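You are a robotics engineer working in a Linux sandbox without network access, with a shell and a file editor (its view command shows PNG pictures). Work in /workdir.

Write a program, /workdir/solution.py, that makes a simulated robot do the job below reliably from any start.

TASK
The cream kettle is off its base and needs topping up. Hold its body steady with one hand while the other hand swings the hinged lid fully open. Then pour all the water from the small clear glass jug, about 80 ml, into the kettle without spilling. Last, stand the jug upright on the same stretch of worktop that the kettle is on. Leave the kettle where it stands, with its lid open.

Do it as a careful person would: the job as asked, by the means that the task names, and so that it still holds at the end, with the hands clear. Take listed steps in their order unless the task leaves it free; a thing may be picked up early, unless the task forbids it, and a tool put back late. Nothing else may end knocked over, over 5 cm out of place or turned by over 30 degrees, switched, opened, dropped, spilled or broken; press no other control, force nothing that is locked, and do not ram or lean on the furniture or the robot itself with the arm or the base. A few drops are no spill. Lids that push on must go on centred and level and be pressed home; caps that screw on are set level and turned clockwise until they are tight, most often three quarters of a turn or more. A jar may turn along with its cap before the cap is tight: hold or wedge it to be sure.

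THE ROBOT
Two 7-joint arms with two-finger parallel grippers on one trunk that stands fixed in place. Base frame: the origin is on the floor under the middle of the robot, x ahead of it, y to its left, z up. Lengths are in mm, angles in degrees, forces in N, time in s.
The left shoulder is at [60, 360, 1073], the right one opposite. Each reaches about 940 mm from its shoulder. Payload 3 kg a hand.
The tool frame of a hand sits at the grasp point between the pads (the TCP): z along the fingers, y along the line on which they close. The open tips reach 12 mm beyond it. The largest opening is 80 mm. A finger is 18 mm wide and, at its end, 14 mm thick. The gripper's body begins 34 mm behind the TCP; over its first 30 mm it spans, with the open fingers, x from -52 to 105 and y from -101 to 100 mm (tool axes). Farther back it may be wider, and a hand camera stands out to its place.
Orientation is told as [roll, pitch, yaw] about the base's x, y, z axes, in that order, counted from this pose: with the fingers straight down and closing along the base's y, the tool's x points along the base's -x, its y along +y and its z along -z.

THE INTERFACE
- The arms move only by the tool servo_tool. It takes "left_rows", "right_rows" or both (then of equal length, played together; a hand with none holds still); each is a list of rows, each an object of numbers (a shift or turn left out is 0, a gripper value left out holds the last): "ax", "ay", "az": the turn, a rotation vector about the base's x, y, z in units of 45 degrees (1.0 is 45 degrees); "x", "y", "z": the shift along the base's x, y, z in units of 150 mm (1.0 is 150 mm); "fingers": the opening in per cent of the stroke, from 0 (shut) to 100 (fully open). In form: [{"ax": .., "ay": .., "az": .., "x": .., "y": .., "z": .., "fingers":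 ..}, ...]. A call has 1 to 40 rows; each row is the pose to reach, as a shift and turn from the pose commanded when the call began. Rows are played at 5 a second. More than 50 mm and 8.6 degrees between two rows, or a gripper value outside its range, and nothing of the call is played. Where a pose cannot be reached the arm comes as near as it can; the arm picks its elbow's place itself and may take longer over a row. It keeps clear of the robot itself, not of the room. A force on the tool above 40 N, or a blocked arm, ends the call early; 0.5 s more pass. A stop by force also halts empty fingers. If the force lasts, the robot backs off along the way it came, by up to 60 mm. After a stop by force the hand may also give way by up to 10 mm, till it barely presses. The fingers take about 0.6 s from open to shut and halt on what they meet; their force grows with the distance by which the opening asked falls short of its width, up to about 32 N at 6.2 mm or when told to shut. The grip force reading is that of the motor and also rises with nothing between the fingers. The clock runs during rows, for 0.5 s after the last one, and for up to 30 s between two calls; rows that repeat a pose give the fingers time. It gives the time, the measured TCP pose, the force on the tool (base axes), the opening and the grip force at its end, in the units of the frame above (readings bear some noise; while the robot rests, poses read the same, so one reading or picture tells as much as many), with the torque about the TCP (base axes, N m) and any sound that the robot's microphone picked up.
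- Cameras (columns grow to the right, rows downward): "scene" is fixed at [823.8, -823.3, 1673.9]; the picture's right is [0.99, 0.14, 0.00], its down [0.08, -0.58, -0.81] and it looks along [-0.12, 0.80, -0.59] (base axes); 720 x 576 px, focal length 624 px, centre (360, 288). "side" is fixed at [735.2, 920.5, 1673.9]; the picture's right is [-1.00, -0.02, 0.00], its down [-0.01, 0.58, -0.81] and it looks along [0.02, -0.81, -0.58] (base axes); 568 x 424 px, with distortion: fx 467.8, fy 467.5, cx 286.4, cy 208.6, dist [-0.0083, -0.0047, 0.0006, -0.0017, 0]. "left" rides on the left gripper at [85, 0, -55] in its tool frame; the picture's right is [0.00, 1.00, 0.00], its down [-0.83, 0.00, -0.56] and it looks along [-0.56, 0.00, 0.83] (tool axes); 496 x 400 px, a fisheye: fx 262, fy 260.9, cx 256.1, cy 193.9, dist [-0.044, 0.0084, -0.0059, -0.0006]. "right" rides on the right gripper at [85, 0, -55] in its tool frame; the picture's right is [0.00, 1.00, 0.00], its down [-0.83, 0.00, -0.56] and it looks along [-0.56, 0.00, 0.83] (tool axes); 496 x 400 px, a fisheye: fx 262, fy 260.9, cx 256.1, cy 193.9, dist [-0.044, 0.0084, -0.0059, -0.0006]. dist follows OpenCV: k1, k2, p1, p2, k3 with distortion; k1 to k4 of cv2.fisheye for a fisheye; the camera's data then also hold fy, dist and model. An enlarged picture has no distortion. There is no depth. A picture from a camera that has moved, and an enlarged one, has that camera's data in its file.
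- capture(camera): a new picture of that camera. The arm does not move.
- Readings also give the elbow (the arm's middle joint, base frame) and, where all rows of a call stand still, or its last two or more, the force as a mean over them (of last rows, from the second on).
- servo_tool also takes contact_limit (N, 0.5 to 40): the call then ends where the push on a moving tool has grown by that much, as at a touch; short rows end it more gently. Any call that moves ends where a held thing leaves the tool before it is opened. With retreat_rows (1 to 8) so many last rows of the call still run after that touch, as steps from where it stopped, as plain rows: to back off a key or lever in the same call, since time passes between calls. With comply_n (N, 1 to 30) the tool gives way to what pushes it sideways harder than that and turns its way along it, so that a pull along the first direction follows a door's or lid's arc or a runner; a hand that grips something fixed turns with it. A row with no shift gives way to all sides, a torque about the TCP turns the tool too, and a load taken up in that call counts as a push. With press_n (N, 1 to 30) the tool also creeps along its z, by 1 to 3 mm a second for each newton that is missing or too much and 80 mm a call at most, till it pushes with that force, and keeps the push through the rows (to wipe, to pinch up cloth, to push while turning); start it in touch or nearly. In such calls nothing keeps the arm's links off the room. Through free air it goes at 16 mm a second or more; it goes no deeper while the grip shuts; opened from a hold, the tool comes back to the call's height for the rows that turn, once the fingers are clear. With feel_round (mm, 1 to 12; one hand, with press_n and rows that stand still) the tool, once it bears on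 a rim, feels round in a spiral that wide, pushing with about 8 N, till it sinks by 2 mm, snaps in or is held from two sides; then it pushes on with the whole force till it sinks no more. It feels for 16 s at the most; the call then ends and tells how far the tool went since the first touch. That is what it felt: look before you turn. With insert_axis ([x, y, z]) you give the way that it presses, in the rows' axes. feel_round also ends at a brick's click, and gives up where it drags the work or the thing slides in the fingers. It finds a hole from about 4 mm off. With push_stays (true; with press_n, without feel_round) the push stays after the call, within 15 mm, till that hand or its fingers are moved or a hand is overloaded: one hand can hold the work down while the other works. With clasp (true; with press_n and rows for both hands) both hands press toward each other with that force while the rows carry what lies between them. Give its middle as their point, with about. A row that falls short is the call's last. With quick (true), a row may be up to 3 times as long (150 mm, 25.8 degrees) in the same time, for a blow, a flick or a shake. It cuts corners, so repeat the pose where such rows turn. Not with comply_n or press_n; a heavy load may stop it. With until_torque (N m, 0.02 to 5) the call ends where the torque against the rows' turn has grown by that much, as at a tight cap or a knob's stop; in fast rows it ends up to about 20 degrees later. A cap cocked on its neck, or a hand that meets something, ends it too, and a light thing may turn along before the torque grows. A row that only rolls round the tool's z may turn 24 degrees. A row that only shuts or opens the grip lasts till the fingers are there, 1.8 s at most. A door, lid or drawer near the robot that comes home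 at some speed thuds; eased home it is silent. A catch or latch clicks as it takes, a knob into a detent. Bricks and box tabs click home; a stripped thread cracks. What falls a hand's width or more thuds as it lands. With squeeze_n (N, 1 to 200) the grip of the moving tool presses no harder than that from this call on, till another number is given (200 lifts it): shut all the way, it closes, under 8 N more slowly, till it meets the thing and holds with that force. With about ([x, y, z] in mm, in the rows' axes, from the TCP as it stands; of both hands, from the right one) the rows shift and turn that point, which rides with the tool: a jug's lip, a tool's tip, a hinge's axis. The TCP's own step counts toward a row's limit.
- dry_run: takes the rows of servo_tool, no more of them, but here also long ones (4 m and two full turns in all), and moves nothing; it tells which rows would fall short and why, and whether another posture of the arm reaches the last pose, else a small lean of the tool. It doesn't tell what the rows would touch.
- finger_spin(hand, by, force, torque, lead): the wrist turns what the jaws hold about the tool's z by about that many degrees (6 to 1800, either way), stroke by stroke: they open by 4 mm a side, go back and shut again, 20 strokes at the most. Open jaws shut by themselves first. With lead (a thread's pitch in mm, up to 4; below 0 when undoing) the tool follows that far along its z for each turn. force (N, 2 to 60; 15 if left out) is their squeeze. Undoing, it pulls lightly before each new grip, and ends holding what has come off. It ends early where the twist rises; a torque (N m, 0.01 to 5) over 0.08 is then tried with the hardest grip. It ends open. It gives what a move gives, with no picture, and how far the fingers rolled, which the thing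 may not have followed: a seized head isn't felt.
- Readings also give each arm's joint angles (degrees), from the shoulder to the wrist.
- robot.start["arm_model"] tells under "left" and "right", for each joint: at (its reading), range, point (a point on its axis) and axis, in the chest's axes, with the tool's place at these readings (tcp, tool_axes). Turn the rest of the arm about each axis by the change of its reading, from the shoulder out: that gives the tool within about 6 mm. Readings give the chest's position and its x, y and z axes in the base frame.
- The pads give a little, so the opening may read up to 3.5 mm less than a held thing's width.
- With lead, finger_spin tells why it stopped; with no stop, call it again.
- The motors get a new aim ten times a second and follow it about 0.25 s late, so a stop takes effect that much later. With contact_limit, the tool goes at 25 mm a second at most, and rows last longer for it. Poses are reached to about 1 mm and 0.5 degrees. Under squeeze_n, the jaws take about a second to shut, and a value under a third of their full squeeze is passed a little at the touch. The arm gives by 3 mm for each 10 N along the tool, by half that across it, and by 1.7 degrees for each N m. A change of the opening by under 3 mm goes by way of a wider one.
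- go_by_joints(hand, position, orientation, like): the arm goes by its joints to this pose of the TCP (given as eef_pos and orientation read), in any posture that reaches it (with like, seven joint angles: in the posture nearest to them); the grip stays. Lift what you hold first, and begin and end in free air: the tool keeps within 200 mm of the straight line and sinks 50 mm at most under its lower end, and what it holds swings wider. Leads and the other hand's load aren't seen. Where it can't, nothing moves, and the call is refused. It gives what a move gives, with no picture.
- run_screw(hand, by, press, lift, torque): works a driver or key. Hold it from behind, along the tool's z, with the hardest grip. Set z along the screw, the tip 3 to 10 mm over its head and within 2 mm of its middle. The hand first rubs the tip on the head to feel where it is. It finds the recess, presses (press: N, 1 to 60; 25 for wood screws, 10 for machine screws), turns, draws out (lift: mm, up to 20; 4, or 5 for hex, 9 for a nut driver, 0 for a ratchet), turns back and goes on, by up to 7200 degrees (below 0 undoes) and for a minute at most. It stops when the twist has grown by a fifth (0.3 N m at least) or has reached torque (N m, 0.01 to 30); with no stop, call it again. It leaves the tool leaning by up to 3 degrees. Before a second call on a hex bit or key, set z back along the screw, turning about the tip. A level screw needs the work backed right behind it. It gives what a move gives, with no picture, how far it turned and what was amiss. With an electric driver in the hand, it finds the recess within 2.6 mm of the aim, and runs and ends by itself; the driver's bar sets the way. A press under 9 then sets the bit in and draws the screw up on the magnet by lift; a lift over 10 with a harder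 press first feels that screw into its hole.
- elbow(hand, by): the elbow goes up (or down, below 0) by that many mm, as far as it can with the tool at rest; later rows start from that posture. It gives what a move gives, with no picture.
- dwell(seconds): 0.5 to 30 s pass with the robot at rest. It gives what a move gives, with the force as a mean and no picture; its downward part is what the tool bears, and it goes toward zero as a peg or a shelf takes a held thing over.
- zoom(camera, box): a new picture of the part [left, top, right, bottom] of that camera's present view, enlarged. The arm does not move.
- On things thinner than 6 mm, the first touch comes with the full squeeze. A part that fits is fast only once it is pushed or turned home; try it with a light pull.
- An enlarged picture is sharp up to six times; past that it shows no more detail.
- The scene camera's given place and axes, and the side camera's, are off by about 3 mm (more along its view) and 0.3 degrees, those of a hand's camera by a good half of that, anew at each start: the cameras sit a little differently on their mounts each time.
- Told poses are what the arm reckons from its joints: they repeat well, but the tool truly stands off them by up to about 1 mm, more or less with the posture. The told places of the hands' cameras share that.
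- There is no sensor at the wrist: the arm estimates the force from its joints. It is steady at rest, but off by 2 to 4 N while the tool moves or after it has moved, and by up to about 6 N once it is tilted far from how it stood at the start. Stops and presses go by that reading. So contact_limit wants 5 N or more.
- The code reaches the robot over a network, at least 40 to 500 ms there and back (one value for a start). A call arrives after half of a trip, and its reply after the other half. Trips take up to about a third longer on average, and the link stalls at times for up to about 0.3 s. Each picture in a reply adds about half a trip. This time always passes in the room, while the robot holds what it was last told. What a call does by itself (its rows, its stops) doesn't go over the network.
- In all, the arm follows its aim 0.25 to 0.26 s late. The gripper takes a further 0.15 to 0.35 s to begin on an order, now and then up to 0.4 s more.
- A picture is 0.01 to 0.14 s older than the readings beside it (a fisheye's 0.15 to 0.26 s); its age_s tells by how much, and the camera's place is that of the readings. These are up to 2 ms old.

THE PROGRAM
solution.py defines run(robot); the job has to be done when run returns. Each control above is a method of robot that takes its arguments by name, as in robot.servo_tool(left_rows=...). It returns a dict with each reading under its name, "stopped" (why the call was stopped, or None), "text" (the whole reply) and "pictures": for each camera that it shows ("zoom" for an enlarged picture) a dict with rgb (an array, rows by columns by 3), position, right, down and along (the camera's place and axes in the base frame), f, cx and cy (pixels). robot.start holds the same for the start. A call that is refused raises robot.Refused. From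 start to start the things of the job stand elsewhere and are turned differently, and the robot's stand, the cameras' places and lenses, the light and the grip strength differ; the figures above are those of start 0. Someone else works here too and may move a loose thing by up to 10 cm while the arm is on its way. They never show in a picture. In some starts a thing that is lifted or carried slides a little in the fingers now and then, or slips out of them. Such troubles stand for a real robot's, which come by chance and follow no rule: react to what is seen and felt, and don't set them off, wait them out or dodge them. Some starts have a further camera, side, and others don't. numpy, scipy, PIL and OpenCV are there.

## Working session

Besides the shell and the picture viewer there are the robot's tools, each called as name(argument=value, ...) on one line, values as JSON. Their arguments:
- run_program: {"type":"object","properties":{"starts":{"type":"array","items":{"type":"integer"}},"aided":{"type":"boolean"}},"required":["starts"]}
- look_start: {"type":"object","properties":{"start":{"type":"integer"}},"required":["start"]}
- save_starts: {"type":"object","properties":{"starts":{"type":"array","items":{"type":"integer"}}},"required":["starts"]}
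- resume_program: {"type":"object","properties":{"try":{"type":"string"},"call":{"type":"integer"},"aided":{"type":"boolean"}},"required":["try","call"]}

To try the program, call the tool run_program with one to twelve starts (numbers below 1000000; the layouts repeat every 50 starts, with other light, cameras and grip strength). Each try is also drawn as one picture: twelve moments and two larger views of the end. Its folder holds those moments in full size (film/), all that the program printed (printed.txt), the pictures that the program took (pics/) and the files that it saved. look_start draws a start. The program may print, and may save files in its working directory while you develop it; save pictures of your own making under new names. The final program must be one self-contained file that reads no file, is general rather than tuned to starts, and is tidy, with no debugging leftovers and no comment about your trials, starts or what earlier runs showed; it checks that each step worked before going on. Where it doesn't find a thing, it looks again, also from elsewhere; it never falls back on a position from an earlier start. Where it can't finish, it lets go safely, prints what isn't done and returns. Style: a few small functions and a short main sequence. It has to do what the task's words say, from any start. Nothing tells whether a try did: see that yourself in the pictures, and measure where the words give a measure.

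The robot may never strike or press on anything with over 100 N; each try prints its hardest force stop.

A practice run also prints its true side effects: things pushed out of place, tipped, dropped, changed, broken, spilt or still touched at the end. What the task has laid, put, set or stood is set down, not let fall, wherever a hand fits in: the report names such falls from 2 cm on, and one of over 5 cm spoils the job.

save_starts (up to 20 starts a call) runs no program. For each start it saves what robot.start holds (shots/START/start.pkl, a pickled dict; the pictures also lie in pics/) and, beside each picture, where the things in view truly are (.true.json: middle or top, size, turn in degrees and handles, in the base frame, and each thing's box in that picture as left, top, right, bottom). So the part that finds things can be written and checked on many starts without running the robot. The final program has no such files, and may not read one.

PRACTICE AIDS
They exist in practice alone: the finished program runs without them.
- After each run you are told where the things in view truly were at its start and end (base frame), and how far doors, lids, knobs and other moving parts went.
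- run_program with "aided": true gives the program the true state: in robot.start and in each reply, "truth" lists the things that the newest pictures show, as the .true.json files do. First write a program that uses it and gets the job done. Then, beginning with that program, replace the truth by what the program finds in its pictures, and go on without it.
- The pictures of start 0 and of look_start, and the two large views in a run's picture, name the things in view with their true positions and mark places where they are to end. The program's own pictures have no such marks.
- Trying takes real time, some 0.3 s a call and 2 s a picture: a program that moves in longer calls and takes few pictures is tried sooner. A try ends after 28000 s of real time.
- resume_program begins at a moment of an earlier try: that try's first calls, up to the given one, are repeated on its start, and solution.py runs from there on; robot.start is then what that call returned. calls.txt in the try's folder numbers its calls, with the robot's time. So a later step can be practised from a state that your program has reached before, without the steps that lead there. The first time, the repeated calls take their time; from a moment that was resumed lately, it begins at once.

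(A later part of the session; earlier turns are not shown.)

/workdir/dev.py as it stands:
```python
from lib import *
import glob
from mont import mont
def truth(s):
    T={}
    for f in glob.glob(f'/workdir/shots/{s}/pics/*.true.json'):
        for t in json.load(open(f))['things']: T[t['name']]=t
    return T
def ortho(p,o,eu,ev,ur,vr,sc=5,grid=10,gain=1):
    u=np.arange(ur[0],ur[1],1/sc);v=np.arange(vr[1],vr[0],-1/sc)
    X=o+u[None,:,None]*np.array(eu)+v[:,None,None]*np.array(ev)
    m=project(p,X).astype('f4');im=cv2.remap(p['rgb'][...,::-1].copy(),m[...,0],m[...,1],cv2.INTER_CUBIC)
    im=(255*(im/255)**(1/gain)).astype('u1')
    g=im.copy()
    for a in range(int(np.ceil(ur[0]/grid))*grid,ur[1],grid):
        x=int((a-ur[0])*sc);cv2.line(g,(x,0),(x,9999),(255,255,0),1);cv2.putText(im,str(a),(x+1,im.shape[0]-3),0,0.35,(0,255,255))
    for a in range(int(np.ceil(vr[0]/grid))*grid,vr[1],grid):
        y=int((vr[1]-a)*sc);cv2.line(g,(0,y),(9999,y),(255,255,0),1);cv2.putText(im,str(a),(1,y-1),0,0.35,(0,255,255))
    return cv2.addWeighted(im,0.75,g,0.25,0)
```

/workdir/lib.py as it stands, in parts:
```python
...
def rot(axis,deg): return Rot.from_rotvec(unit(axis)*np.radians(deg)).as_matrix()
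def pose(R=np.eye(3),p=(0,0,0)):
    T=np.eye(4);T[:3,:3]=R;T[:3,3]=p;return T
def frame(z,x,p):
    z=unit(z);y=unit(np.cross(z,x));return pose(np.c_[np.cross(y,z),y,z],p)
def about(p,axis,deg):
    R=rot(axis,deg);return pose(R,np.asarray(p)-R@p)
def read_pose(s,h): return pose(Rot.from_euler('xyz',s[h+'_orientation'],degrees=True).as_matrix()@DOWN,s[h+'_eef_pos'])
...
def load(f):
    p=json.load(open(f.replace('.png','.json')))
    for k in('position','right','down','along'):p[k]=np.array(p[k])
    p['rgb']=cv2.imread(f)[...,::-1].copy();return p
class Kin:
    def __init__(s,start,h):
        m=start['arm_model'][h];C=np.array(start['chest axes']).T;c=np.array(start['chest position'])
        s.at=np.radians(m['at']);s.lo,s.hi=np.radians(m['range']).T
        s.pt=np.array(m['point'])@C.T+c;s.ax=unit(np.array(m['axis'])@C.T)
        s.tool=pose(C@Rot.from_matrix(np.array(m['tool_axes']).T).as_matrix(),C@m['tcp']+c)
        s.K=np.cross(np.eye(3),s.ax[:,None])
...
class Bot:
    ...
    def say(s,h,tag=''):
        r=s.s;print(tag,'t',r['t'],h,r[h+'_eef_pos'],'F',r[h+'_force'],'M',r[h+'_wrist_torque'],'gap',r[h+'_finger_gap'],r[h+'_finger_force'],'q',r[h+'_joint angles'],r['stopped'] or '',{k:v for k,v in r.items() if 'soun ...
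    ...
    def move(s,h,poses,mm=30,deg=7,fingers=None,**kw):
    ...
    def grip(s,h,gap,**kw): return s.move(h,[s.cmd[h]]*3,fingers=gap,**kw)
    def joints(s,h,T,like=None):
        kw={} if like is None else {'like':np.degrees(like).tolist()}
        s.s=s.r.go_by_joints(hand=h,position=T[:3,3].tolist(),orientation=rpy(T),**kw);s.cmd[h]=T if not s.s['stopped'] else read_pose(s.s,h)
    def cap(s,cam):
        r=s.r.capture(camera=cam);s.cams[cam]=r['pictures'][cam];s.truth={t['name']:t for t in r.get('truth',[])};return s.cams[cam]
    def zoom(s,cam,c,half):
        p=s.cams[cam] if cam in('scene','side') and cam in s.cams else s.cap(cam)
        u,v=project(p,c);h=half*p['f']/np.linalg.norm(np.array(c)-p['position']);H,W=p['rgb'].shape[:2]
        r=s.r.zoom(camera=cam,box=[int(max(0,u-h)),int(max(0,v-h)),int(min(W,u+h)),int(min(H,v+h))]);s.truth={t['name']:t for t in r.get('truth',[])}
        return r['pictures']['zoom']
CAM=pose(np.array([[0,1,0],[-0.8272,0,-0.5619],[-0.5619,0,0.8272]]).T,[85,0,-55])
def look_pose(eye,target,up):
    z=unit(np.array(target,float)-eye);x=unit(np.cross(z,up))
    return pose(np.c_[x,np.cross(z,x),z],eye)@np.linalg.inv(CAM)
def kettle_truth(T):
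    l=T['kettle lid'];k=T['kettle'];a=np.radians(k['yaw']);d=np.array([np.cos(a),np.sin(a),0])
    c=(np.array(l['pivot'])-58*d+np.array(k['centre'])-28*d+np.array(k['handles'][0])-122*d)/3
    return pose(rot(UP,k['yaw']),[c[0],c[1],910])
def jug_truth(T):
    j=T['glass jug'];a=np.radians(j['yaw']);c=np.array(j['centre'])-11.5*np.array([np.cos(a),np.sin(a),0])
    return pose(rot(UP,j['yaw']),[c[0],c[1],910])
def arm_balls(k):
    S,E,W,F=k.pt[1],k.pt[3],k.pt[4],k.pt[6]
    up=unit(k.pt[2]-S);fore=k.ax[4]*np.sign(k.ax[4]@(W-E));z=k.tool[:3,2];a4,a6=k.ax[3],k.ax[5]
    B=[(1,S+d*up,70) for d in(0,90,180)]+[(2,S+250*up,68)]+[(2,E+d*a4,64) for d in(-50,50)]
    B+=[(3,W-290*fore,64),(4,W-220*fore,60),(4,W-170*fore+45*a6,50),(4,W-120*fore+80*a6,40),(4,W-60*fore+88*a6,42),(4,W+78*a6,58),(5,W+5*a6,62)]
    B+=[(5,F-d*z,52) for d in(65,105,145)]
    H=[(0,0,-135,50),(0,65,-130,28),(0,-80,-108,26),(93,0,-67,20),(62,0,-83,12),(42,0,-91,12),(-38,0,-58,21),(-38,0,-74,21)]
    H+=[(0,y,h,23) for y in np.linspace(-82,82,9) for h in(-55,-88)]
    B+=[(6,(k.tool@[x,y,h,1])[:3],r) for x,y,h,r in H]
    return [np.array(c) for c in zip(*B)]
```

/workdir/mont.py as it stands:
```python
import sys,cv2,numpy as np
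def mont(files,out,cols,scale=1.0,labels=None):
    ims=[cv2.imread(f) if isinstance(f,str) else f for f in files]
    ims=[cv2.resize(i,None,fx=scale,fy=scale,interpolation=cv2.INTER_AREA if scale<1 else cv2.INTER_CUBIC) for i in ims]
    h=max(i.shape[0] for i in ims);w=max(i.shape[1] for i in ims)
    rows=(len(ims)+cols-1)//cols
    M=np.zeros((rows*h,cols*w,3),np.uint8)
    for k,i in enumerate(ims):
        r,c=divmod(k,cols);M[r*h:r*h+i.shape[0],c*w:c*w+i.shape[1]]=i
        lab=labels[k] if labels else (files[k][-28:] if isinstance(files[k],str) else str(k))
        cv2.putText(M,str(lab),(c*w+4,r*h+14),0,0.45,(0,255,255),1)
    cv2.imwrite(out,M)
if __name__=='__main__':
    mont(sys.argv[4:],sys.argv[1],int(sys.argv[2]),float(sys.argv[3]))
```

View /workdir/v/m1.png

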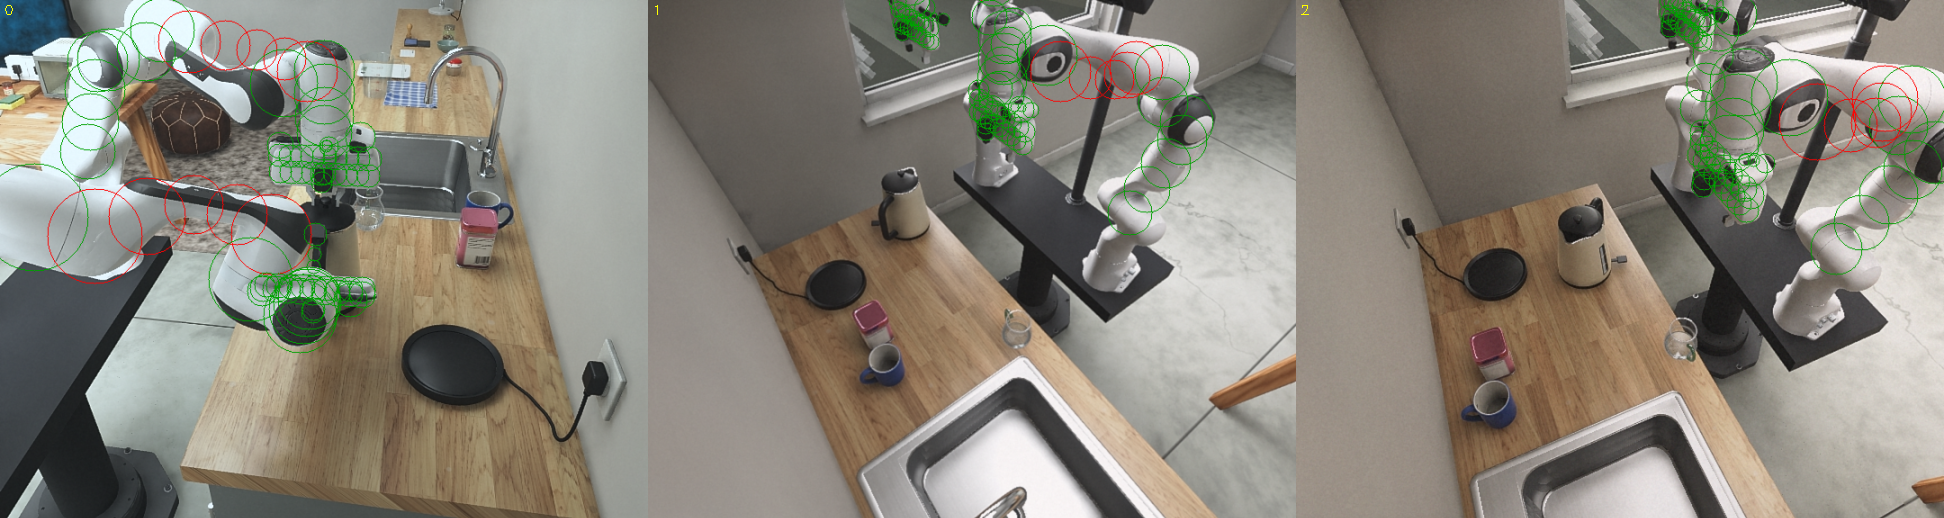

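```bash
cd /workdir; sed -i 's/a4,a6=k.ax\[3\],k.ax\[5\]/a4,a6=k.ax[3],-k.ax[5]/' lib.py; cat > solution.py <<'E'
import sys; sys.path.insert(0,'/workdir')
from lib import *
def run(robot):
    b=Bot(robot);T={t['name']:t for t in robot.start['truth']}
    K=kettle_truth(T);J=jug_truth(T);log=[]
    def snap(tag=''):
        b.cap('side')
        print('   ',tag,'lid',b.truth.get('kettle lid',{}).get('now'),b.truth.get('kettle',{}).get('centre'),b.truth.get('kettle',{}).get('yaw'))
    top=K[:3,3]+196*UP
    P=frame(K[:3,:3]@[0,1,-0.9],-UP,[0,0,0]); P[:3,3]=(K@[0,-260,200,1])[:3]-P[:3,:3]@CAM[:3,3]
    b.joints('right',P); b.zoom('right',top-70*UP,150)
    b.joints('right',read_pose(robot.start,'right'))
    b.joints('left',look_pose((K@[-40,0,400,1])[:3],(K@[-40,0,0,1])[:3],[1,-1,0])); b.zoom('left',top-20*K[:3,0],80)
    back=pose(p=[0,0,-70])
    H=K@frame([1,0,-0.5],-UP,[-80,0,194])
    b.joints('left',pose(p=[0,0,60])@H@back);b.say('left')
    b.move('left',[H@back,H],mm=20,fingers=60);b.say('left');b.grip('left',0);b.say('left');snap();b.zoom('side',H[:3,3],80)
    for d in([0,0,2],[-4,0,0],[0,0,0]):
        b.move('left',pose(p=K[:3,:3]@d)@H);b.say('left',d);snap()
    G=K@frame([0,0,-1],[1,0,0],[-16,0,222]);o=pose(p=[0,0,-3])
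    b.joints('right',G@pose(p=[0,0,-120]))
    b.move('right',G@o,mm=15,fingers=50)
    piv=(K@[58,0,199,1])[:3]
    def at(a,lean=0):
        p=about(piv,K[:3,1],a)@G[:,3]
        return pose(rot(K[:3,1],lean)@G[:3,:3],p[:3])@o
    a0=0
    for a in(52,60,66,72,77,82):
        b.move('right',[at(x) for x in np.linspace(a0,a0,1)]);b.grip('right',0,squeeze_n=15)
        b.move('right',[at(x) for x in np.linspace(a0,a,12)]);snap(a);b.grip('right',50);print([l for l in b.s['text'].split('\n') if not l.startswith(('left','right','chest'))]);robot.dwell(seconds=3);snap('let go')
        a0=b.truth['kettle lid']['now'];b.move('right',[at(x) for x in np.linspace(a,a0,6)])
    b.say('left');b.grip('left',60);b.move('left',H@back);snap()
    b.move('right',pose(p=[0,0,100])@b.cmd['right']);b.joints('right',read_pose(robot.start,'right'));b.joints('right',P); b.zoom('right',top+30*UP,110)
    b.joints('right',read_pose(robot.start,'right'));b.move('left',pose(p=[0,0,100])@b.cmd['left']);b.joints('left',read_pose(robot.start,'left'));snap()
E
```

```text
(no output)
```

run_program(starts=[0], aided=true)

```text
start 0: the program crashed; ended at 27 s after 19 calls; force stops 0; side effects: kettle is still touched; picture: runs/006_start0/film.png
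truly, at the start (base frame, mm): kettle middle [692.0, 60.0, 1008.0], turned -87.0 degrees; kettle lid middle [691.0, 88.0, 1109.0], turned to -0.0 degrees (shut 0.0, open 82.0); glass jug middle [756.0, 386.0, 960.0], turned 95.0 degrees; right sink unit worktop top [838.0, 27.0, 910.0], turned -90.0 degrees
truly, at the end (base frame, mm): kettle middle [692.0, 42.0, 1008.0], turned -88.0 degrees; kettle lid middle [692.0, 70.0, 1109.0], turned to -0.0 degrees (shut 0.0, open 82.0); glass jug middle [756.0, 386.0, 960.0], turned 95.0 degrees; right sink unit worktop top [838.0, 27.0, 910.0], turned -90.0 degrees; kettle switch middle [596.0, 15.0, 932.0], turned to 0.0 degrees (shut 0.0, open 14.0); lid middle [1008.0, 265.0, 1017.0], turned -90.0 degrees; tea tin middle [1008.0, 265.0, 966.0], turned -90.0 degrees; sink unit cupboard drawer middle [775.0, -29.0, 778.0], slid to 0.0 (shut 0.0, open 475.0); kettle base middle [948.0, -82.0, 921.0], turned -90.0 degrees; mug middle [1048.0, 385.0, 957.0], turned 0.0 degrees
truly, parts that move: kettle lid turns from 0 (shut) to 82 (open) degrees: -0 at the start, -0 to -0 on the way, -0 at the end; kettle switch turns from 0 (shut) to 14 (open) degrees: -0 at the start, -0 to -0 on the way, 0 at the end; sink unit cupboard drawer slides from 0 (shut) to 475 (open) mm: 0 at the start, 0 to 0 on the way, 0 at the end
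 t 16.5 left [683.4, 230.0, 1195.6] F [-0.3, 1.2, 0.1] M [0.11, 0.18, -0.04] gap 80.0 0.1 q [5.6, 11.5, -10.8, 98.5, 66.4, 83.6, -109.0]  
 t 18.7 left [686.5, 168.2, 1103.8] F [-0.9, 0.2, 1.2] M [0.22, 0.32, 0.06] gap 60.0 0.0 q [9.1, 16.1, -6.9, 104.4, 70.7, 73.4, -116.1]  
 t 20.9 left [686.8, 170.0, 1105.5] F [-0.3, 3.1, 5.4] M [0.18, 0.12, -0.07] gap 0.0 21.1 q [9.0, 15.9, -6.9, 104.5, 70.8, 73.4, -116.2]  
     lid -0.0 [692.0, 43.0, 1008.0] -88.0
[0, 0, 2] t 22.8 left [687.2, 169.6, 1105.6] F [-0.8, 3.5, 2.9] M [0.18, 0.12, -0.08] gap 0.0 21.4 q [9.0, 16.0, -6.9, 104.3, 70.7, 73.4, -116.0]  
     lid -0.0 [692.0, 43.0, 1008.0] -88.0
[-4, 0, 0] t 24.4 left [686.3, 172.1, 1103.8] F [-0.9, 0.7, 1.5] M [0.17, 0.07, 0.07] gap 0.0 20.6 q [8.8, 16.0, -7.0, 104.5, 70.6, 73.6, -116.3]  
     lid -0.0 [692.0, 43.0, 1008.0] -88.0
[0, 0, 0] t 25.8 left [687.0, 169.2, 1104.2] F [-1.4, 4.0, 2.0] M [0.23, 0.15, -0.01] gap 0.0 21.2 q [9.0, 16.0, -6.8, 104.4, 70.8, 73.3, -116.1]  
     lid -0.0 [692.0, 42.0, 1008.0] -88.0
Traceback (most recent call last):
  File "solution.py", line 21, in run
    b.joints('right',G@pose(p=[0,0,-120]))
    ~~~~~~~~^^^^^^^^^^^^^^^^^^^^^^^^^^^^^^
  File "/workdir/lib.py", line 93, in joints
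    s.s=s.r.go_by_joints(hand=h,position=T[:3,3].tolist(),orientation=rpy(T),**kw);s.cmd[h]=T if not s.s['stopped'] else read_pose(s.s,h)
        ~~~~~~~~~~~~~~~~^^^^^^^^^^^^^^^^^^^^^^^^^^^^^^^^^^^^^^^^^^^^^^^^^^^^^^^^^^
Refused: it found no way there; nothing moved
```

```bash
cd /workdir; d=$(ls -d runs/*_start0|tail -1); sed 's/ q \[.*\] / /' $d/printed.txt | head -8; tail -1 $d/calls.txt; python3 - <<E
from dev import *
K=kettle_truth(truth(0));f=sorted(glob.glob('$d/pics/*zoom.png'))
ims=[ortho(load(f[0]),K[:3,3],K[:3,0],UP,(-100,140),(0,240),3,gain=1.6),ortho(load(f[1]),K[:3,3]+196*UP,K[:3,0],K[:3,1],(-100,20),(-70,70),5,gain=1.6),ortho(load(f[3]),K[:3,3],K[:3,0],UP,(0,120),(170,310),5,gain=1.6),cv2.imread(f[2])[:,80:-80]]
ims=[cv2.copyMakeBorder(i,0,720-i.shape[0],0,0,0) for i in ims]
cv2.imwrite('v/m1.png',np.hstack(ims))
E
```

```text
 t 16.5 left [683.4, 230.0, 1195.6] F [-0.3, 1.2, 0.1] M [0.11, 0.18, -0.04] gap 80.0 0.1  
 t 18.7 left [686.5, 168.2, 1103.8] F [-0.9, 0.2, 1.2] M [0.22, 0.32, 0.06] gap 60.0 0.0  
 t 20.9 left [686.8, 170.0, 1105.5] F [-0.3, 3.1, 5.4] M [0.18, 0.12, -0.07] gap 0.0 21.1  
     lid -0.0 [692.0, 43.0, 1008.0] -88.0
[0, 0, 2] t 22.8 left [687.2, 169.6, 1105.6] F [-0.8, 3.5, 2.9] M [0.18, 0.12, -0.08] gap 0.0 21.4  
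     lid -0.0 [692.0, 43.0, 1008.0] -88.0
[-4, 0, 0] t 24.4 left [686.3, 172.1, 1103.8] F [-0.9, 0.7, 1.5] M [0.17, 0.07, 0.07] gap 0.0 20.6  
     lid -0.0 [692.0, 43.0, 1008.0] -88.0
18 26.1 s captureTraceback (most recent call last):
  File "<stdin>", line 3, in <module>
IndexError: list index out of range
```

View /workdir/v/m1.png

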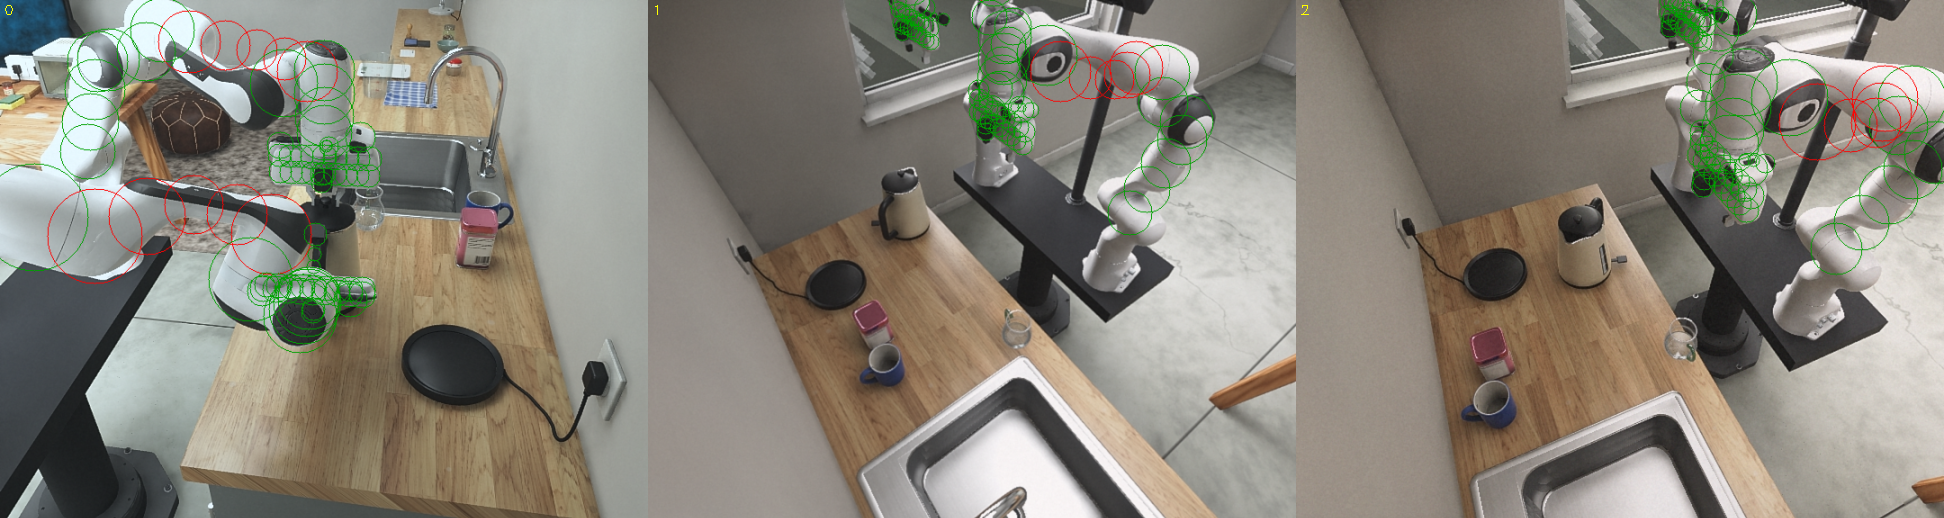

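```bash
cd /workdir; d=$(ls -d runs/*_start0|tail -1); python3 - <<E
from dev import *
K=kettle_truth(truth(0));f=sorted(glob.glob('$d/pics/*zoom.png'))
ims=[ortho(load(f[0]),K[:3,3],K[:3,0],UP,(-100,140),(0,240),3,gain=1.6),ortho(load(f[1]),K[:3,3]+196*UP,K[:3,0],K[:3,1],(-100,70),(-70,70),5,gain=1.6)]
ims=[cv2.copyMakeBorder(i,0,720-i.shape[0],0,0,0) for i in ims]
cv2.imwrite('v/m1.png',np.hstack(ims))
E
```

```text
(no output)
```

View /workdir/v/m1.png

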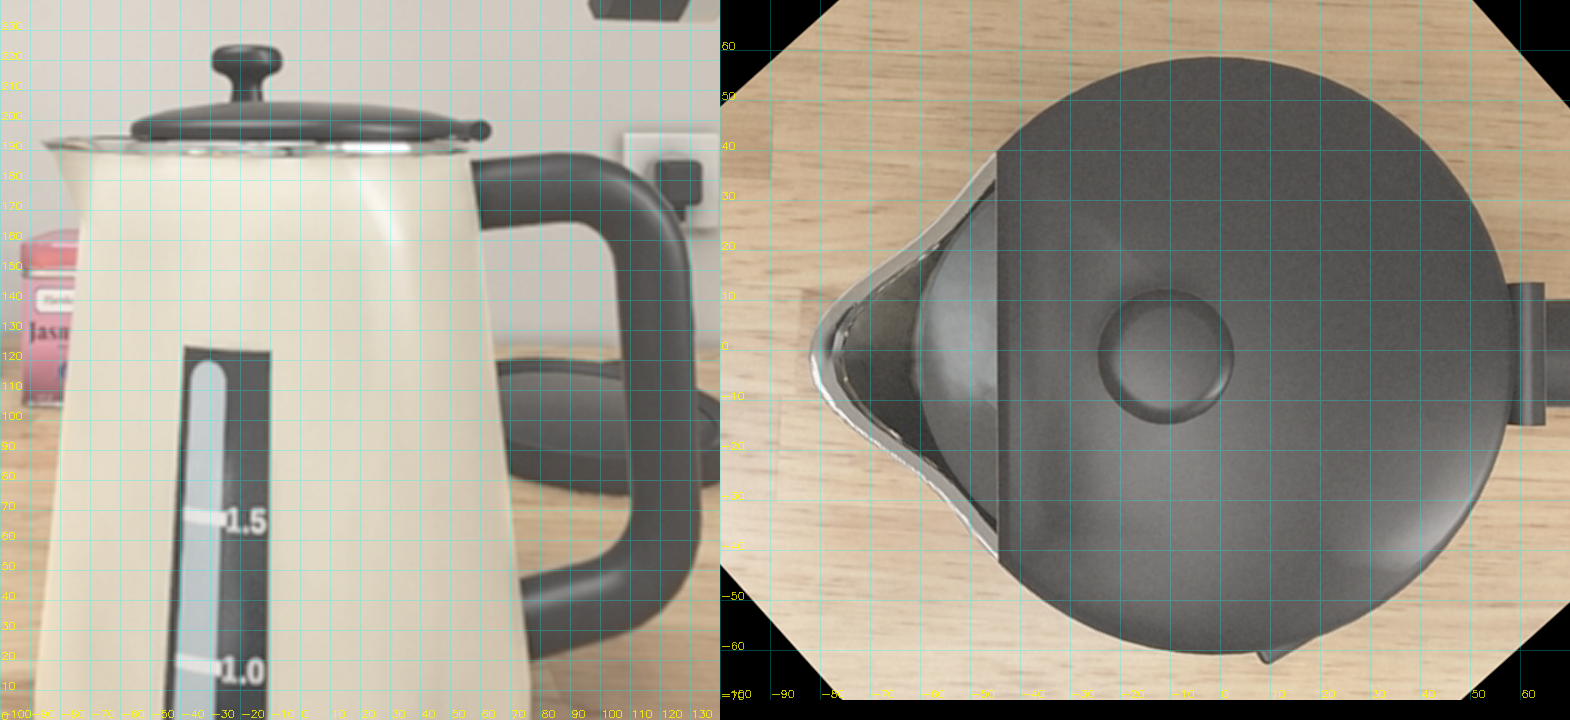

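```bash
cd /workdir; python3 - <<'E'
from dev import *
# room measurements in the worktop frame (x towards the wall, y to the sink)
def W(s):
    t=truth(s)['right sink unit worktop'];return pose(rot(UP,t['yaw']+90),t['top'])
ims=[]
for s,c in((24,'left'),(29,'right'),(7,'scene')):
    d=pickle.load(open(f'shots/{s}/start.pkl','rb'));w=W(s)
    ims.append(ortho(d['pictures'][c],w[:3,3]-(910*UP if s==29 else 0),w[:3,0],w[:3,1],(-400,400),(-1000,400) if s==29 else (-500,900),0.55,100))
d=pickle.load(open(f'shots/0/start.pkl','rb'));w=W(0)
ims.append(ortho(d['pictures']['scene'],w[:3,3]+[0,640,0],w[:3,0],UP,(-400,400),(-100,600),0.55,100))
d=pickle.load(open(f'shots/9/start.pkl','rb'))
ims.append(ortho(d['pictures']['scene'],np.array([0,0,740.]),[1,0,0],[0,1,0],(-400,400),(-700,700),0.55,100))
mont(ims,'v/m1.png',5,0.9)
E
```

```text
(no output)
```

View /workdir/v/m1.png

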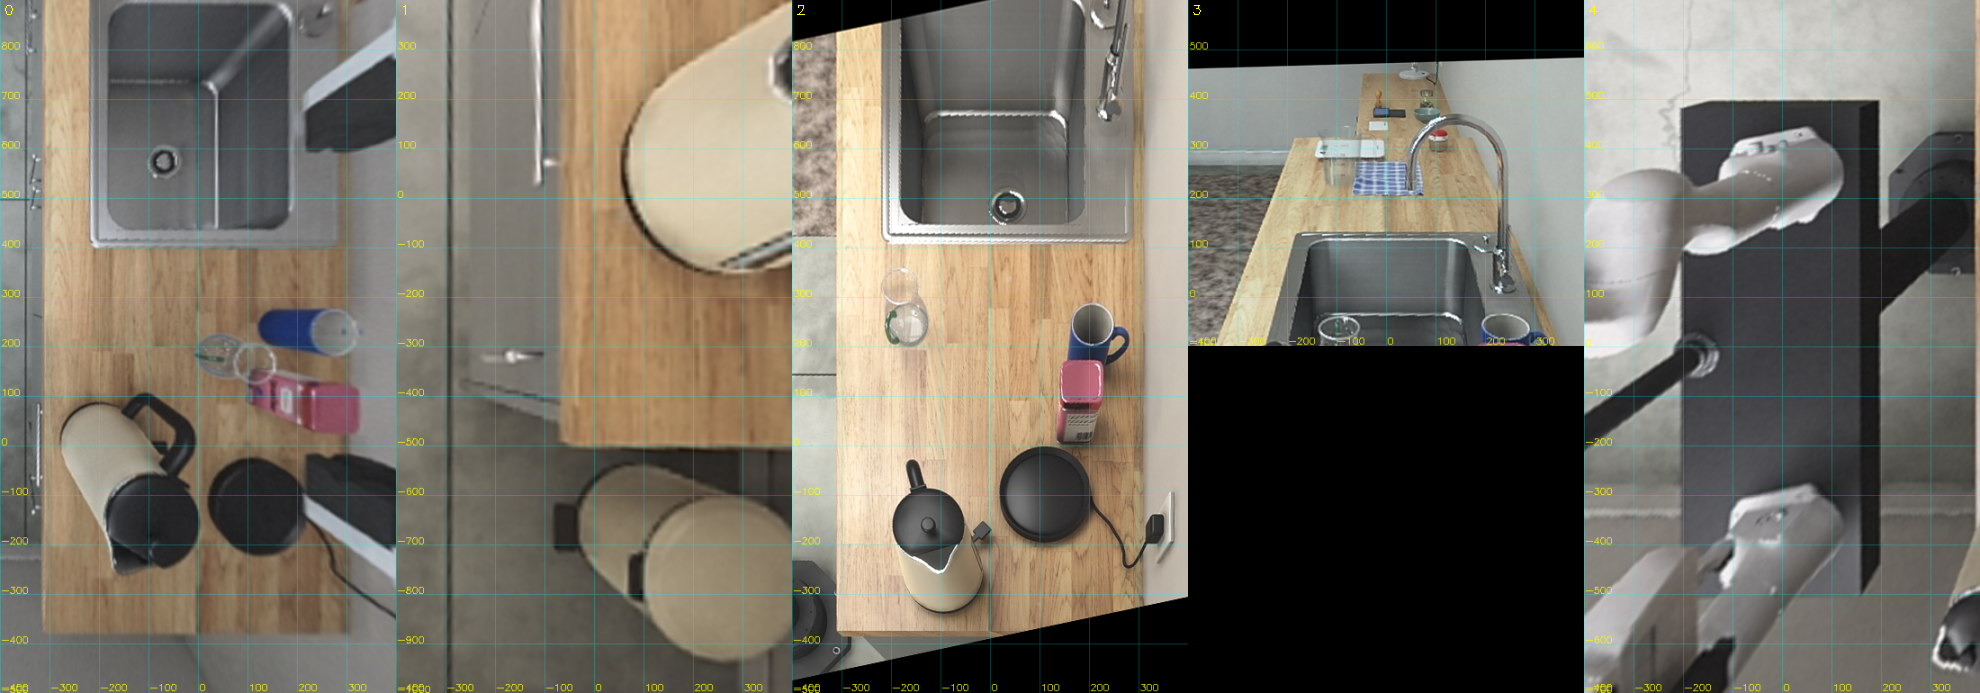

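```bash
cd /workdir; mkdir -p parts; cat > parts/10_head.py <<'E'
"""Open a kettle's lid with two hands, pour a jug of water in and stand the jug down.

Lengths are in mm and angles in degrees; poses are 4 x 4 matrices in the base frame.
The kettle's and the jug's frames sit in the middle of the foot, x toward the handle.
The worktop's frame sits in the middle of its stretch, x toward the wall, y toward the sink.
"""
import cv2
import numpy as np
from scipy.ndimage import gaussian_filter, map_coordinates
from scipy.optimize import least_squares
from scipy.spatial.transform import Rotation

X, Y, Z = np.eye(3)
inv, norm = np.linalg.inv, np.linalg.norm
rng = np.random.default_rng(0)

WORKTOP_HEIGHT = 910
KETTLE_RIM = 196
HINGE = np.array([58., 0, 199])
KNOB = np.array([-16., 0, 222.5])
LID_OPEN = 82
KETTLE_HANDLE = np.array([[62, 0, 178], [88, 0, 180], [102, 0, 177], [113, 0, 168], [119, 0, 153],
                          [124, 0, 76], [121, 0, 58], [109, 0, 46], [78, 0, 36]], float)
JUG_WAIST = 80
JUG_LIP = np.array([33., 0, 99])
JUG_HANDLE = np.array([[31, 0, 73], [37, 0, 78.5], [44, 0, 80], [52, 0, 77], [57, 0, 69],
                       [58.5, 0, 58], [56, 0, 46], [51, 0, 36], [44, 0, 29]])


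class Trouble(Exception):
    """A step did not work; the text says what is amiss."""


# ---------------------------------------------------------------- geometry

def unit(v):
    return v / (norm(v, axis=-1, keepdims=True) + 1e-12)


def shift(way, by=1.0):
    offset = np.asarray(by, float)[..., None] * way
    pose = np.tile(np.eye(4), offset.shape[:-1] + (1, 1))
    pose[..., :3, 3] = offset
    return pose


def turn(axis, by=1.0):
    vector = np.asarray(by, float)[..., None] * axis
    pose = np.tile(np.eye(4), (vector.size // 3, 1, 1))
    pose[:, :3, :3] = Rotation.from_rotvec(vector.reshape(-1, 3), degrees=True).as_matrix()
    return pose.reshape(vector.shape[:-1] + (4, 4))


def place(pose, points):
    return (pose[..., :3, :3] @ np.asarray(points, float)[..., None])[..., 0] + pose[..., :3, 3]


def change(start, goal):
    """The shift and the rotation vector, in base axes, that lead from one pose to another."""
    rotation = goal[..., :3, :3] @ start[..., :3, :3].swapaxes(-1, -2)
    return goal[..., :3, 3] - start[..., :3, 3], Rotation.from_matrix(rotation).as_rotvec(degrees=True)


def standing(x, y, yaw):
    return shift(X, x) @ shift(Y, y) @ shift(Z, WORKTOP_HEIGHT) @ turn(Z, yaw)


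def heading(pose):
    return np.degrees(np.arctan2(pose[..., 1, 0], pose[..., 0, 0]))


def wrap(angle):
    return (angle + 180) % 360 - 180


def ring(radius, height, count=24, span=180):
    angles = (np.arange(count) + 0.5) * 2 * span / count - span
    return place(turn(Z, angles), [radius, 0, height])


def lid_swing(angle):
    return shift(HINGE) @ turn(Y, angle) @ shift(-HINGE)


E
cat > parts/30_plan.py <<'E'
# ---------------------------------------------------------------- obstacles

def solid(pose, foot, top, radius=0, padding=0):
    """A cylinder between two points of a frame, padded all round."""
    foot, top = place(pose, foot), place(pose, top)
    return (foot + top) / 2, unit(top - foot), norm(top - foot) / 2, radius, padding


def clearance(centres, radii, solids):
    """The least distance between each set of balls and the solids."""
    least = np.full(centres.shape[:-1], np.inf)
    squares = (centres ** 2).sum(-1)
    for middle, axis, half, radius, padding in solids:
        along = centres @ axis - middle @ axis
        across = np.sqrt(abs(squares - centres @ (2 * middle) + middle @ middle - along ** 2))
        outside = np.maximum(across - radius, 0) ** 2 + np.maximum(abs(along) - half, 0) ** 2
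        least = np.minimum(least, np.sqrt(outside) - padding)
    return (least - radii).min(-1)


def room_solids(worktop):
    return [solid(worktop, -900 * Z, 0 * Z, 3000),
            solid(worktop, 295 * X, 900 * X, 3000),                      # wall
            solid(worktop, [255, -247, 150], [310, -247, 150], 60),      # plug
            solid(worktop, [110, -109, 0], [110, -109, 25], 95),         # kettle's base
            solid(worktop, [150, 680, 0], [150, 680, 370], 120)]         # tap


def kettle_solids(kettle):
    body = [solid(kettle, 0 * Z, top * Z, radius) for top, radius in ((80, 78), (145, 72), (KETTLE_RIM, 64))]
    bends = KETTLE_HANDLE[[0, 2, 4, 6, 8]]
    handle = [solid(kettle, a, b, padding=12) for a, b in zip(bends, bends[1:])]
    spout = solid(kettle, [-62, 0, 170], [-62, 0, KETTLE_RIM], 21)
    switch = solid(kettle, [35, -60, 24], [55, -95, 24], padding=24)
    return body + handle + [spout, switch]


def lid_solids(kettle, angle):
    lid = kettle @ lid_swing(angle)
    return [solid(lid, [3, 0, 194], [3, 0, 207], 58), solid(lid, KNOB - 15 * Z, KNOB + 5 * Z, 12)]


def jug_solids(jug):
    """The belly, the neck and then the parts of the handle."""
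    bends = JUG_HANDLE[[1, 3, 5, 7]]
    handle = [solid(jug, a, b, padding=5) for a, b in zip(bends, bends[1:])]
    return [solid(jug, 0 * Z, 60 * Z, 43), solid(jug, 0 * Z, 100 * Z, 34)] + handle


# ---------------------------------------------------------------- the arms' model

HAND_BALLS = np.array([(0, y, z, 23) for y in np.linspace(-82, 82, 9) for z in (-55, -88)]
                      + [(0, 0, -135, 50), (0, 65, -130, 28), (0, -80, -108, 26), (-38, 0, -58, 21),
                         (-38, 0, -74, 21), (93, 0, -67, 20), (62, 0, -83, 12), (42, 0, -91, 12)])
JUG_BALLS = np.array([(0, 0, 33, 44), (0, 0, 80, 39), (48, 0, 68, 17), (48, 0, 45, 15)])


def finger_balls(gap):
    return np.array([(0, side * (gap / 2 + out), z, 7) for side in (-1, 1) for out, z in ((7, 0), (17, -22))])


def jug_balls(grasp):
    return np.c_[place(inv(grasp), JUG_BALLS[:, :3]), JUG_BALLS[:, 3]]


class Chain:
    """An arm's kinematics and shape, for many postures at once."""

    def __init__(self, start, side):
        model = start["arm_model"][side]
        chest = shift(np.array(start["chest position"]))
        chest[:3, :3] = np.transpose(start["chest axes"])
        tool = shift(np.array(model["tcp"]))
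        tool[:3, :3] = Rotation.from_matrix(np.transpose(model["tool_axes"])).as_matrix()
        self.tool, self.rest = chest @ tool, np.array(model["at"])
        self.points, self.axes = place(chest, model["point"]), unit(model["axis"] @ chest[:3, :3].T)
        self.low, self.high = (np.array(model["range"]) + [6, -6]).T
        self.low[3], self.high[3], self.high[5] = 36, 160, 155    # neither stretched nor folded up
        self.ball_links, self.ball_centres, self.ball_radii = map(np.array, zip(*self.link_balls()))

    def link_balls(self):
        shoulder, bend, elbow, wrist, _, flange = self.points[1:]
        upper, fore = unit(bend - shoulder), self.axes[4] * np.sign(self.axes[4] @ (wrist - elbow))
        forearm = (290, 0, 64), (220, 0, 60), (170, 45, 50), (120, 80, 40), (60, 88, 42), (0, 78, 58), (0, 5, 62)
        return ([(1, shoulder + by * upper, 70) for by in (0, 90, 180, 250)]
                + [(2, elbow + by * self.axes[3], 64) for by in (-50, 50)]
                + [(4, wrist - back * fore - out * self.axes[5], radius) for back, out, radius in forearm]
                + [(5, flange - by * self.tool[:3, 2], 52) for by in (65, 105, 145)])

    def links(self, joints):
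        angles = np.radians(joints - self.rest)[..., None, None]
        cross = np.cross(np.eye(3), self.axes[:, None])
        twist = np.zeros((7, 4, 4))
        twist[:, :3, :3], twist[:, :3, 3] = cross, np.cross(self.points, self.axes)
        links = np.eye(4) + np.sin(angles) * twist + (1 - np.cos(angles)) * (twist @ twist)
        for i in range(1, 7):
            links[..., i, :, :] = links[..., i - 1, :, :] @ links[..., i, :, :]
        return links

    def pose(self, joints):
        return self.links(joints)[..., 6, :, :] @ self.tool

    def balls(self, joints, extra):
        """Centres and radii of the arm's balls; the extra ones are given in the tool's frame."""
        links, hand = self.links(joints), np.r_[HAND_BALLS, extra]
        tool = links[..., 6, :, :] @ self.tool
        centres = (place(links[..., self.ball_links, :, :], self.ball_centres),
                   hand[:, :3] @ tool[..., :3, :3].swapaxes(-1, -2) + tool[..., None, :3, 3])
        return np.concatenate(centres, -2), np.r_[self.ball_radii, hand[:, 3]]

    def solve(self, goals, joints, steps, ease=0.0):
        """Postures for the goals by least joint motion, and which of them reach their goal."""
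        for left in range(steps, -1, -1):
            links = self.links(joints)
            tool = links[:, 6] @ self.tool
            offset, rotation = change(tool, goals)
            error = np.c_[offset / 300, np.radians(rotation)]
            size = norm(error, axis=1, keepdims=True)
            if not left:
                return joints, size[:, 0] < 0.003
            axes = (links[..., :3, :3] @ self.axes[..., None])[..., 0]
            levers = (tool[:, None, :3, 3] - place(links, self.points)) / 300
            columns = np.concatenate([np.cross(axes, levers), axes], 2)
            rows = columns.swapaxes(1, 2)
            drift = -ease * (left > 4) * self.travel(joints)[..., None] ** 5
            wanted = (error / np.maximum(1, 2 * size))[..., None] - rows @ drift
            step = drift + columns @ np.linalg.solve(rows @ columns + 1e-3 * np.eye(6), wanted)
            joints = np.clip(joints + np.degrees(step[..., 0]), self.low, self.high)

    def travel(self, joints):
        return (2 * joints - self.low - self.high) / (self.high - self.low)

    def strain(self, joints):
        away = ((joints - self.rest) / [110, 130, 110, 200, 200, 250, 400]) ** 2
        return (self.travel(joints) ** 10 + away).sum(-1)

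    def follow(self, paths, seeds=None, ease=0.1):
        """The numbers of the paths that the tool can follow, and the postures along each."""
        if seeds is None:
            seeds = self.rest + rng.normal(size=(len(paths), 7)) * [25, 15, 30, 10, 50, 20, 90]
        joints, good = self.solve(paths[:, 0], np.clip(seeds, self.low, self.high), 25, ease)
        kept, tracks = np.flatnonzero(good), joints[good, None]
        for step in range(1, paths.shape[1]):
            joints, good = self.solve(paths[kept, step], tracks[:, -1], 4)
            good &= abs(joints - tracks[:, -1]).max(1) < 28
            kept, tracks = kept[good], np.concatenate([tracks, joints[:, None]], 1)[good]
        return kept, tracks


# ---------------------------------------------------------------- planning

def crowding(room, least=6):
    """The cost of passing obstacles at that distance."""
    return np.where(room < least, np.inf, 4 * np.exp(np.minimum(least - room, 0) / 10))


def ranked(chain, paths, costs, extra, solids, seeds=None):
    """Cost, path and postures of each path that is in reach and clear, best first."""
    kept, tracks = chain.follow(paths, seeds)
    room = clearance(*chain.balls(tracks, extra), solids).min(1)
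    costs = costs[kept] + chain.strain(tracks).max(1) + crowding(room)
    return [(costs[i], paths[kept[i]], tracks[i]) for i in np.argsort(costs) if np.isfinite(costs[i])]


def approach(grasps, length):
    return grasps[..., None, :, :] @ shift(Z, np.linspace(-length, 0, 4))


def either_way(count):
    return turn(Z, rng.choice([0, 180], count))


def handle_paths(count):
    """Random ways to take the kettle by its handle, in its frame, and their costs."""
    at = rng.choice([1.3, 2, 2.5, 3, 3.5, 4.1, 4.2, 4.35, 4.5, 4.7], count)
    point, ahead, behind = (np.transpose([np.interp(at + by, range(9), line) for line in KETTLE_HANDLE.T])
                            for by in (0, 0.3, -0.3))
    bend = np.degrees(np.arctan2(*(behind - ahead).T[::2]))
    around, lean = rng.uniform(-100, 100, count), rng.uniform(-50, 50, count)
    grasps = shift(point) @ turn(Y, bend) @ turn(Z, around) @ turn(Y, lean - 90) @ either_way(count)
    return approach(grasps, 75), (around / 90) ** 2 + (lean / 70) ** 2 + 0.4 * (at < 4)


def lid_paths(count):
    """Random ways to take the knob, swing the lid up and draw back; the knob rolls between the pads."""
    first, last, tilt = rng.uniform(-45, 30, count), rng.uniform(-16, 55, count), rng.normal(0, 6, count)
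    swing = np.linspace(0, LID_OPEN, 9)
    poses = (shift(place(lid_swing(swing), KNOB)) @ turn(Y, 180 + np.linspace(first, last, 9).T)
             @ (turn(X, tilt.clip(-12, 12)) @ either_way(count))[:, None] @ shift(Z, -3))
    paths = np.concatenate([approach(poses[:, 0], 60)[:, :3], poses, poses[:, -1:] @ shift(Z, [-25, -50])], 1)
    rolled = LID_OPEN - last + first
    return paths, (tilt / 9) ** 2 + (first / 50) ** 2 + (rolled / 100) ** 2 + ((LID_OPEN - last) / 95) ** 8


def arm_solids(chain, joints, gap=80):
    return [(centre, Z, 0, 0, radius) for centre, radius in zip(*chain.balls(joints, finger_balls(gap)))]


def lid_plans(holder, opener, kettle, solids, count):
    """Pairs of a hold on the handle and a swing of the lid that keep clear of each other."""
    solids = solids + kettle_solids(kettle) + lid_solids(kettle, 0)
    paths, costs = handle_paths(3 * count)
    holds = ranked(holder, kettle @ paths, costs, finger_balls(56), solids + lid_solids(kettle, LID_OPEN))
    paths, costs = lid_paths(count)
    swings = ranked(opener, kettle @ paths, costs, finger_balls(56), solids)[:40]
    if not swings:
        return []
    centres, radii = opener.balls(np.array([track[::2] for _, _, track in swings]), finger_balls(56))
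    plans = []
    for hold in holds[:40] + holds[40::max(1, len(holds) // 60)]:
        room = clearance(centres, radii, arm_solids(holder, hold[2][-1], 24)).min(1)
        costs = hold[0] + np.array([swing[0] for swing in swings]) + crowding(room, 25)
        if np.isfinite(costs.min()):
            plans.append((costs.min(), hold, swings[costs.argmin()]))
    return sorted(plans, key=lambda plan: plan[0])


E
cat > build.sh <<'E'
#!/bin/bash
cd /workdir; cat parts/[0-9]*.py > core.py; [ "$1" = s ] && cp core.py solution.py; true
E
chmod +x build.sh; ./build.sh; cat > feas.py <<'E'
from core import *
import dev,pickle,time,sys
def Wt(s):
    t=dev.truth(s)['right sink unit worktop'];return standing(*t['top'][:2],t['yaw']+90)
if __name__=='__main__':
  for s in range(30):
    st=pickle.load(open(f'shots/{s}/start.pkl','rb'));T=dev.truth(s);K=dev.kettle_truth(T);J=dev.jug_truth(T)
    C={h:Chain(st,h) for h in('left','right')};t=time.time();out=''
    for a,b in(('left','right'),('right','left')):
        P=lid_plans(C[a],C[b],K,room_solids(Wt(s))+jug_solids(J),500)
        out+=f' | hold {a}: {len(P)}'+(f' {P[0][0]:.1f}={P[0][1][0]:.1f}+{P[0][2][0]:.1f}' if P else '')
    print(s,K[:2,3].round(),round(heading(K)),out,round(time.time()-t,1))
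E
OMP_NUM_THREADS=1 python3 feas.py
```

```text
0 [691.  88.] -87  | hold left: 35 7.0=2.7+4.0 | hold right: 90 6.3=1.8+4.4 3.4
1 [ 551. -162.] -45  | hold left: 0 | hold right: 0 1.5
2 [583.  -4.] 35  | hold left: 84 5.9=2.1+3.8 | hold right: 0 2.3
3 [ 619. -101.] 84  | hold left: 97 5.2=1.8+3.4 | hold right: 54 5.9=2.6+3.0 3.1
4 [646.  41.] -134  | hold left: 80 5.5=2.2+3.3 | hold right: 89 5.4=2.3+3.0 3.5
5 [ 574. -144.] -47  | hold left: 0 | hold right: 0 1.3
6 [ 554. -141.] 89  | hold left: 79 4.9=2.0+2.8 | hold right: 37 6.4=2.5+3.4 3.0
7 [ 695. -185.] 106  | hold left: 91 5.0=2.1+2.9 | hold right: 12 9.0=3.8+5.0 2.8
8 [ 579. -177.] -44  | hold left: 0 | hold right: 0 1.6
9 [ 588. -137.] 31  | hold left: 71 5.6=2.2+3.4 | hold right: 0 2.3
10 [ 638. -234.] -9  | hold left: 0 | hold right: 0 1.2
11 [596. -77.] -53  | hold left: 0 | hold right: 89 6.4=1.9+4.5 1.8
12 [ 635. -114.] 124  | hold left: 86 5.0=2.1+2.9 | hold right: 41 5.8=2.2+3.3 3.6
13 [683. -69.] -157  | hold left: 71 5.4=2.1+3.2 | hold right: 72 6.0=2.4+3.5 2.4
14 [ 595. -211.] -73  | hold left: 0 | hold right: 0 1.3
15 [642. -62.] 47  | hold left: 77 5.8=2.0+3.8 | hold right: 0 2.0
16 [ 637. -200.] -100  | hold left: 3 9.2=5.8+3.1 | hold right: 0 1.5
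17 [636.  31.] 161  | hold left: 68 5.5=2.4+3.1 | hold right: 62 5.4=2.0+3.4 3.6
18 [683.   4.] -153  | hold left: 75 5.3=2.0+3.2 | hold right: 71 5.4=2.4+3.0 3.4
19 [549. 297.] -101  | hold left: 30 6.7=2.1+4.3 | hold right: 83 4.8=2.0+2.8 3.3
20 [658. 128.] -119  | hold left: 72 5.6=2.3+3.2 | hold right: 94 5.1=2.0+3.1 3.6
21 [ 631. -239.] 156  | hold left: 89 5.1=2.2+2.8 | hold right: 8 8.1=3.7+3.6 3.4
22 [618. -26.] -132  | hold left: 87 5.1=2.1+2.9 | hold right: 93 5.1=2.2+2.9 3.1
23 [ 570. -173.] -9  | hold left: 0 | hold right: 0 1.3
24 [589.  -6.] 58  | hold left: 87 5.6=1.8+3.8 | hold right: 1 9.1=5.2+3.4 2.5
25 [715. -51.] -75  | hold left: 0 | hold right: 0 1.6
26 [ 622. -143.] -160  | hold left: 69 5.2=2.0+3.0 | hold right: 69 6.3=2.7+3.5 3.2
27 [640. -33.] -84  | hold left: 27 6.4=3.2+3.2 | hold right: 94 6.9=1.8+5.1 1.9
28 [ 657. -237.] 75  | hold left: 99 5.3=2.0+3.2 | hold right: 0 2.3
29 [ 642. -194.] 4  | hold left: 0 | hold right: 0 1.1
```

```bash
cd /workdir; head -12 runs/005_start0/calls.txt; cat > solution.py <<'E'
import sys; sys.path.insert(0,'/workdir')
from dev import *
def run(robot):
    b=Bot(robot);T=truth(0)
    K=kettle_truth(T)
    def snap(tag=''):
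        b.cap('scene')
        print('   ',tag,'lid',b.truth.get('kettle lid',{}).get('now'),b.truth.get('kettle',{}).get('centre'),b.truth.get('kettle',{}).get('yaw'),b.s['left_force'])
    G=K@frame([0,0,-1],[-1,0,0],[-16,0,222.5]);o=pose(p=[0,0,-3])
    piv=(K@[58,0,199,1])[:3]
    def at(a,lean=0):
        p=about(piv,K[:3,1],a)@G[:,3]
        return pose(rot(K[:3,1],lean)@G[:3,:3],p[:3])@o
    a0=0;h='left'
    for a in(50,57,63,69,74,78):
        b.grip(h,0,squeeze_n=15)
        b.move(h,[at(x) for x in np.linspace(a0,a,12)]);snap(a);b.grip(h,50);print([l for l in b.s['text'].split('\n') if not l.startswith(('left','right','chest','t:'))]);robot.dwell(seconds=4);snap('let go')
        a0=b.truth['kettle lid']['now'];b.move(h,[at(x) for x in np.linspace(a,a0,6)])
    robot.dwell(seconds=30);snap('later')
E
```

```text
1 2.2 s go_by_joints
2 5.0 s servo_tool
3 7.0 s servo_tool
4 9.9 s go_by_joints
5 10.2 s capture
6 10.6 s zoom
7 13.2 s servo_tool
8 16.2 s servo_tool
9 16.5 s capture
10 16.9 s capture
11 17.4 s capture
12 17.9 s capture
```

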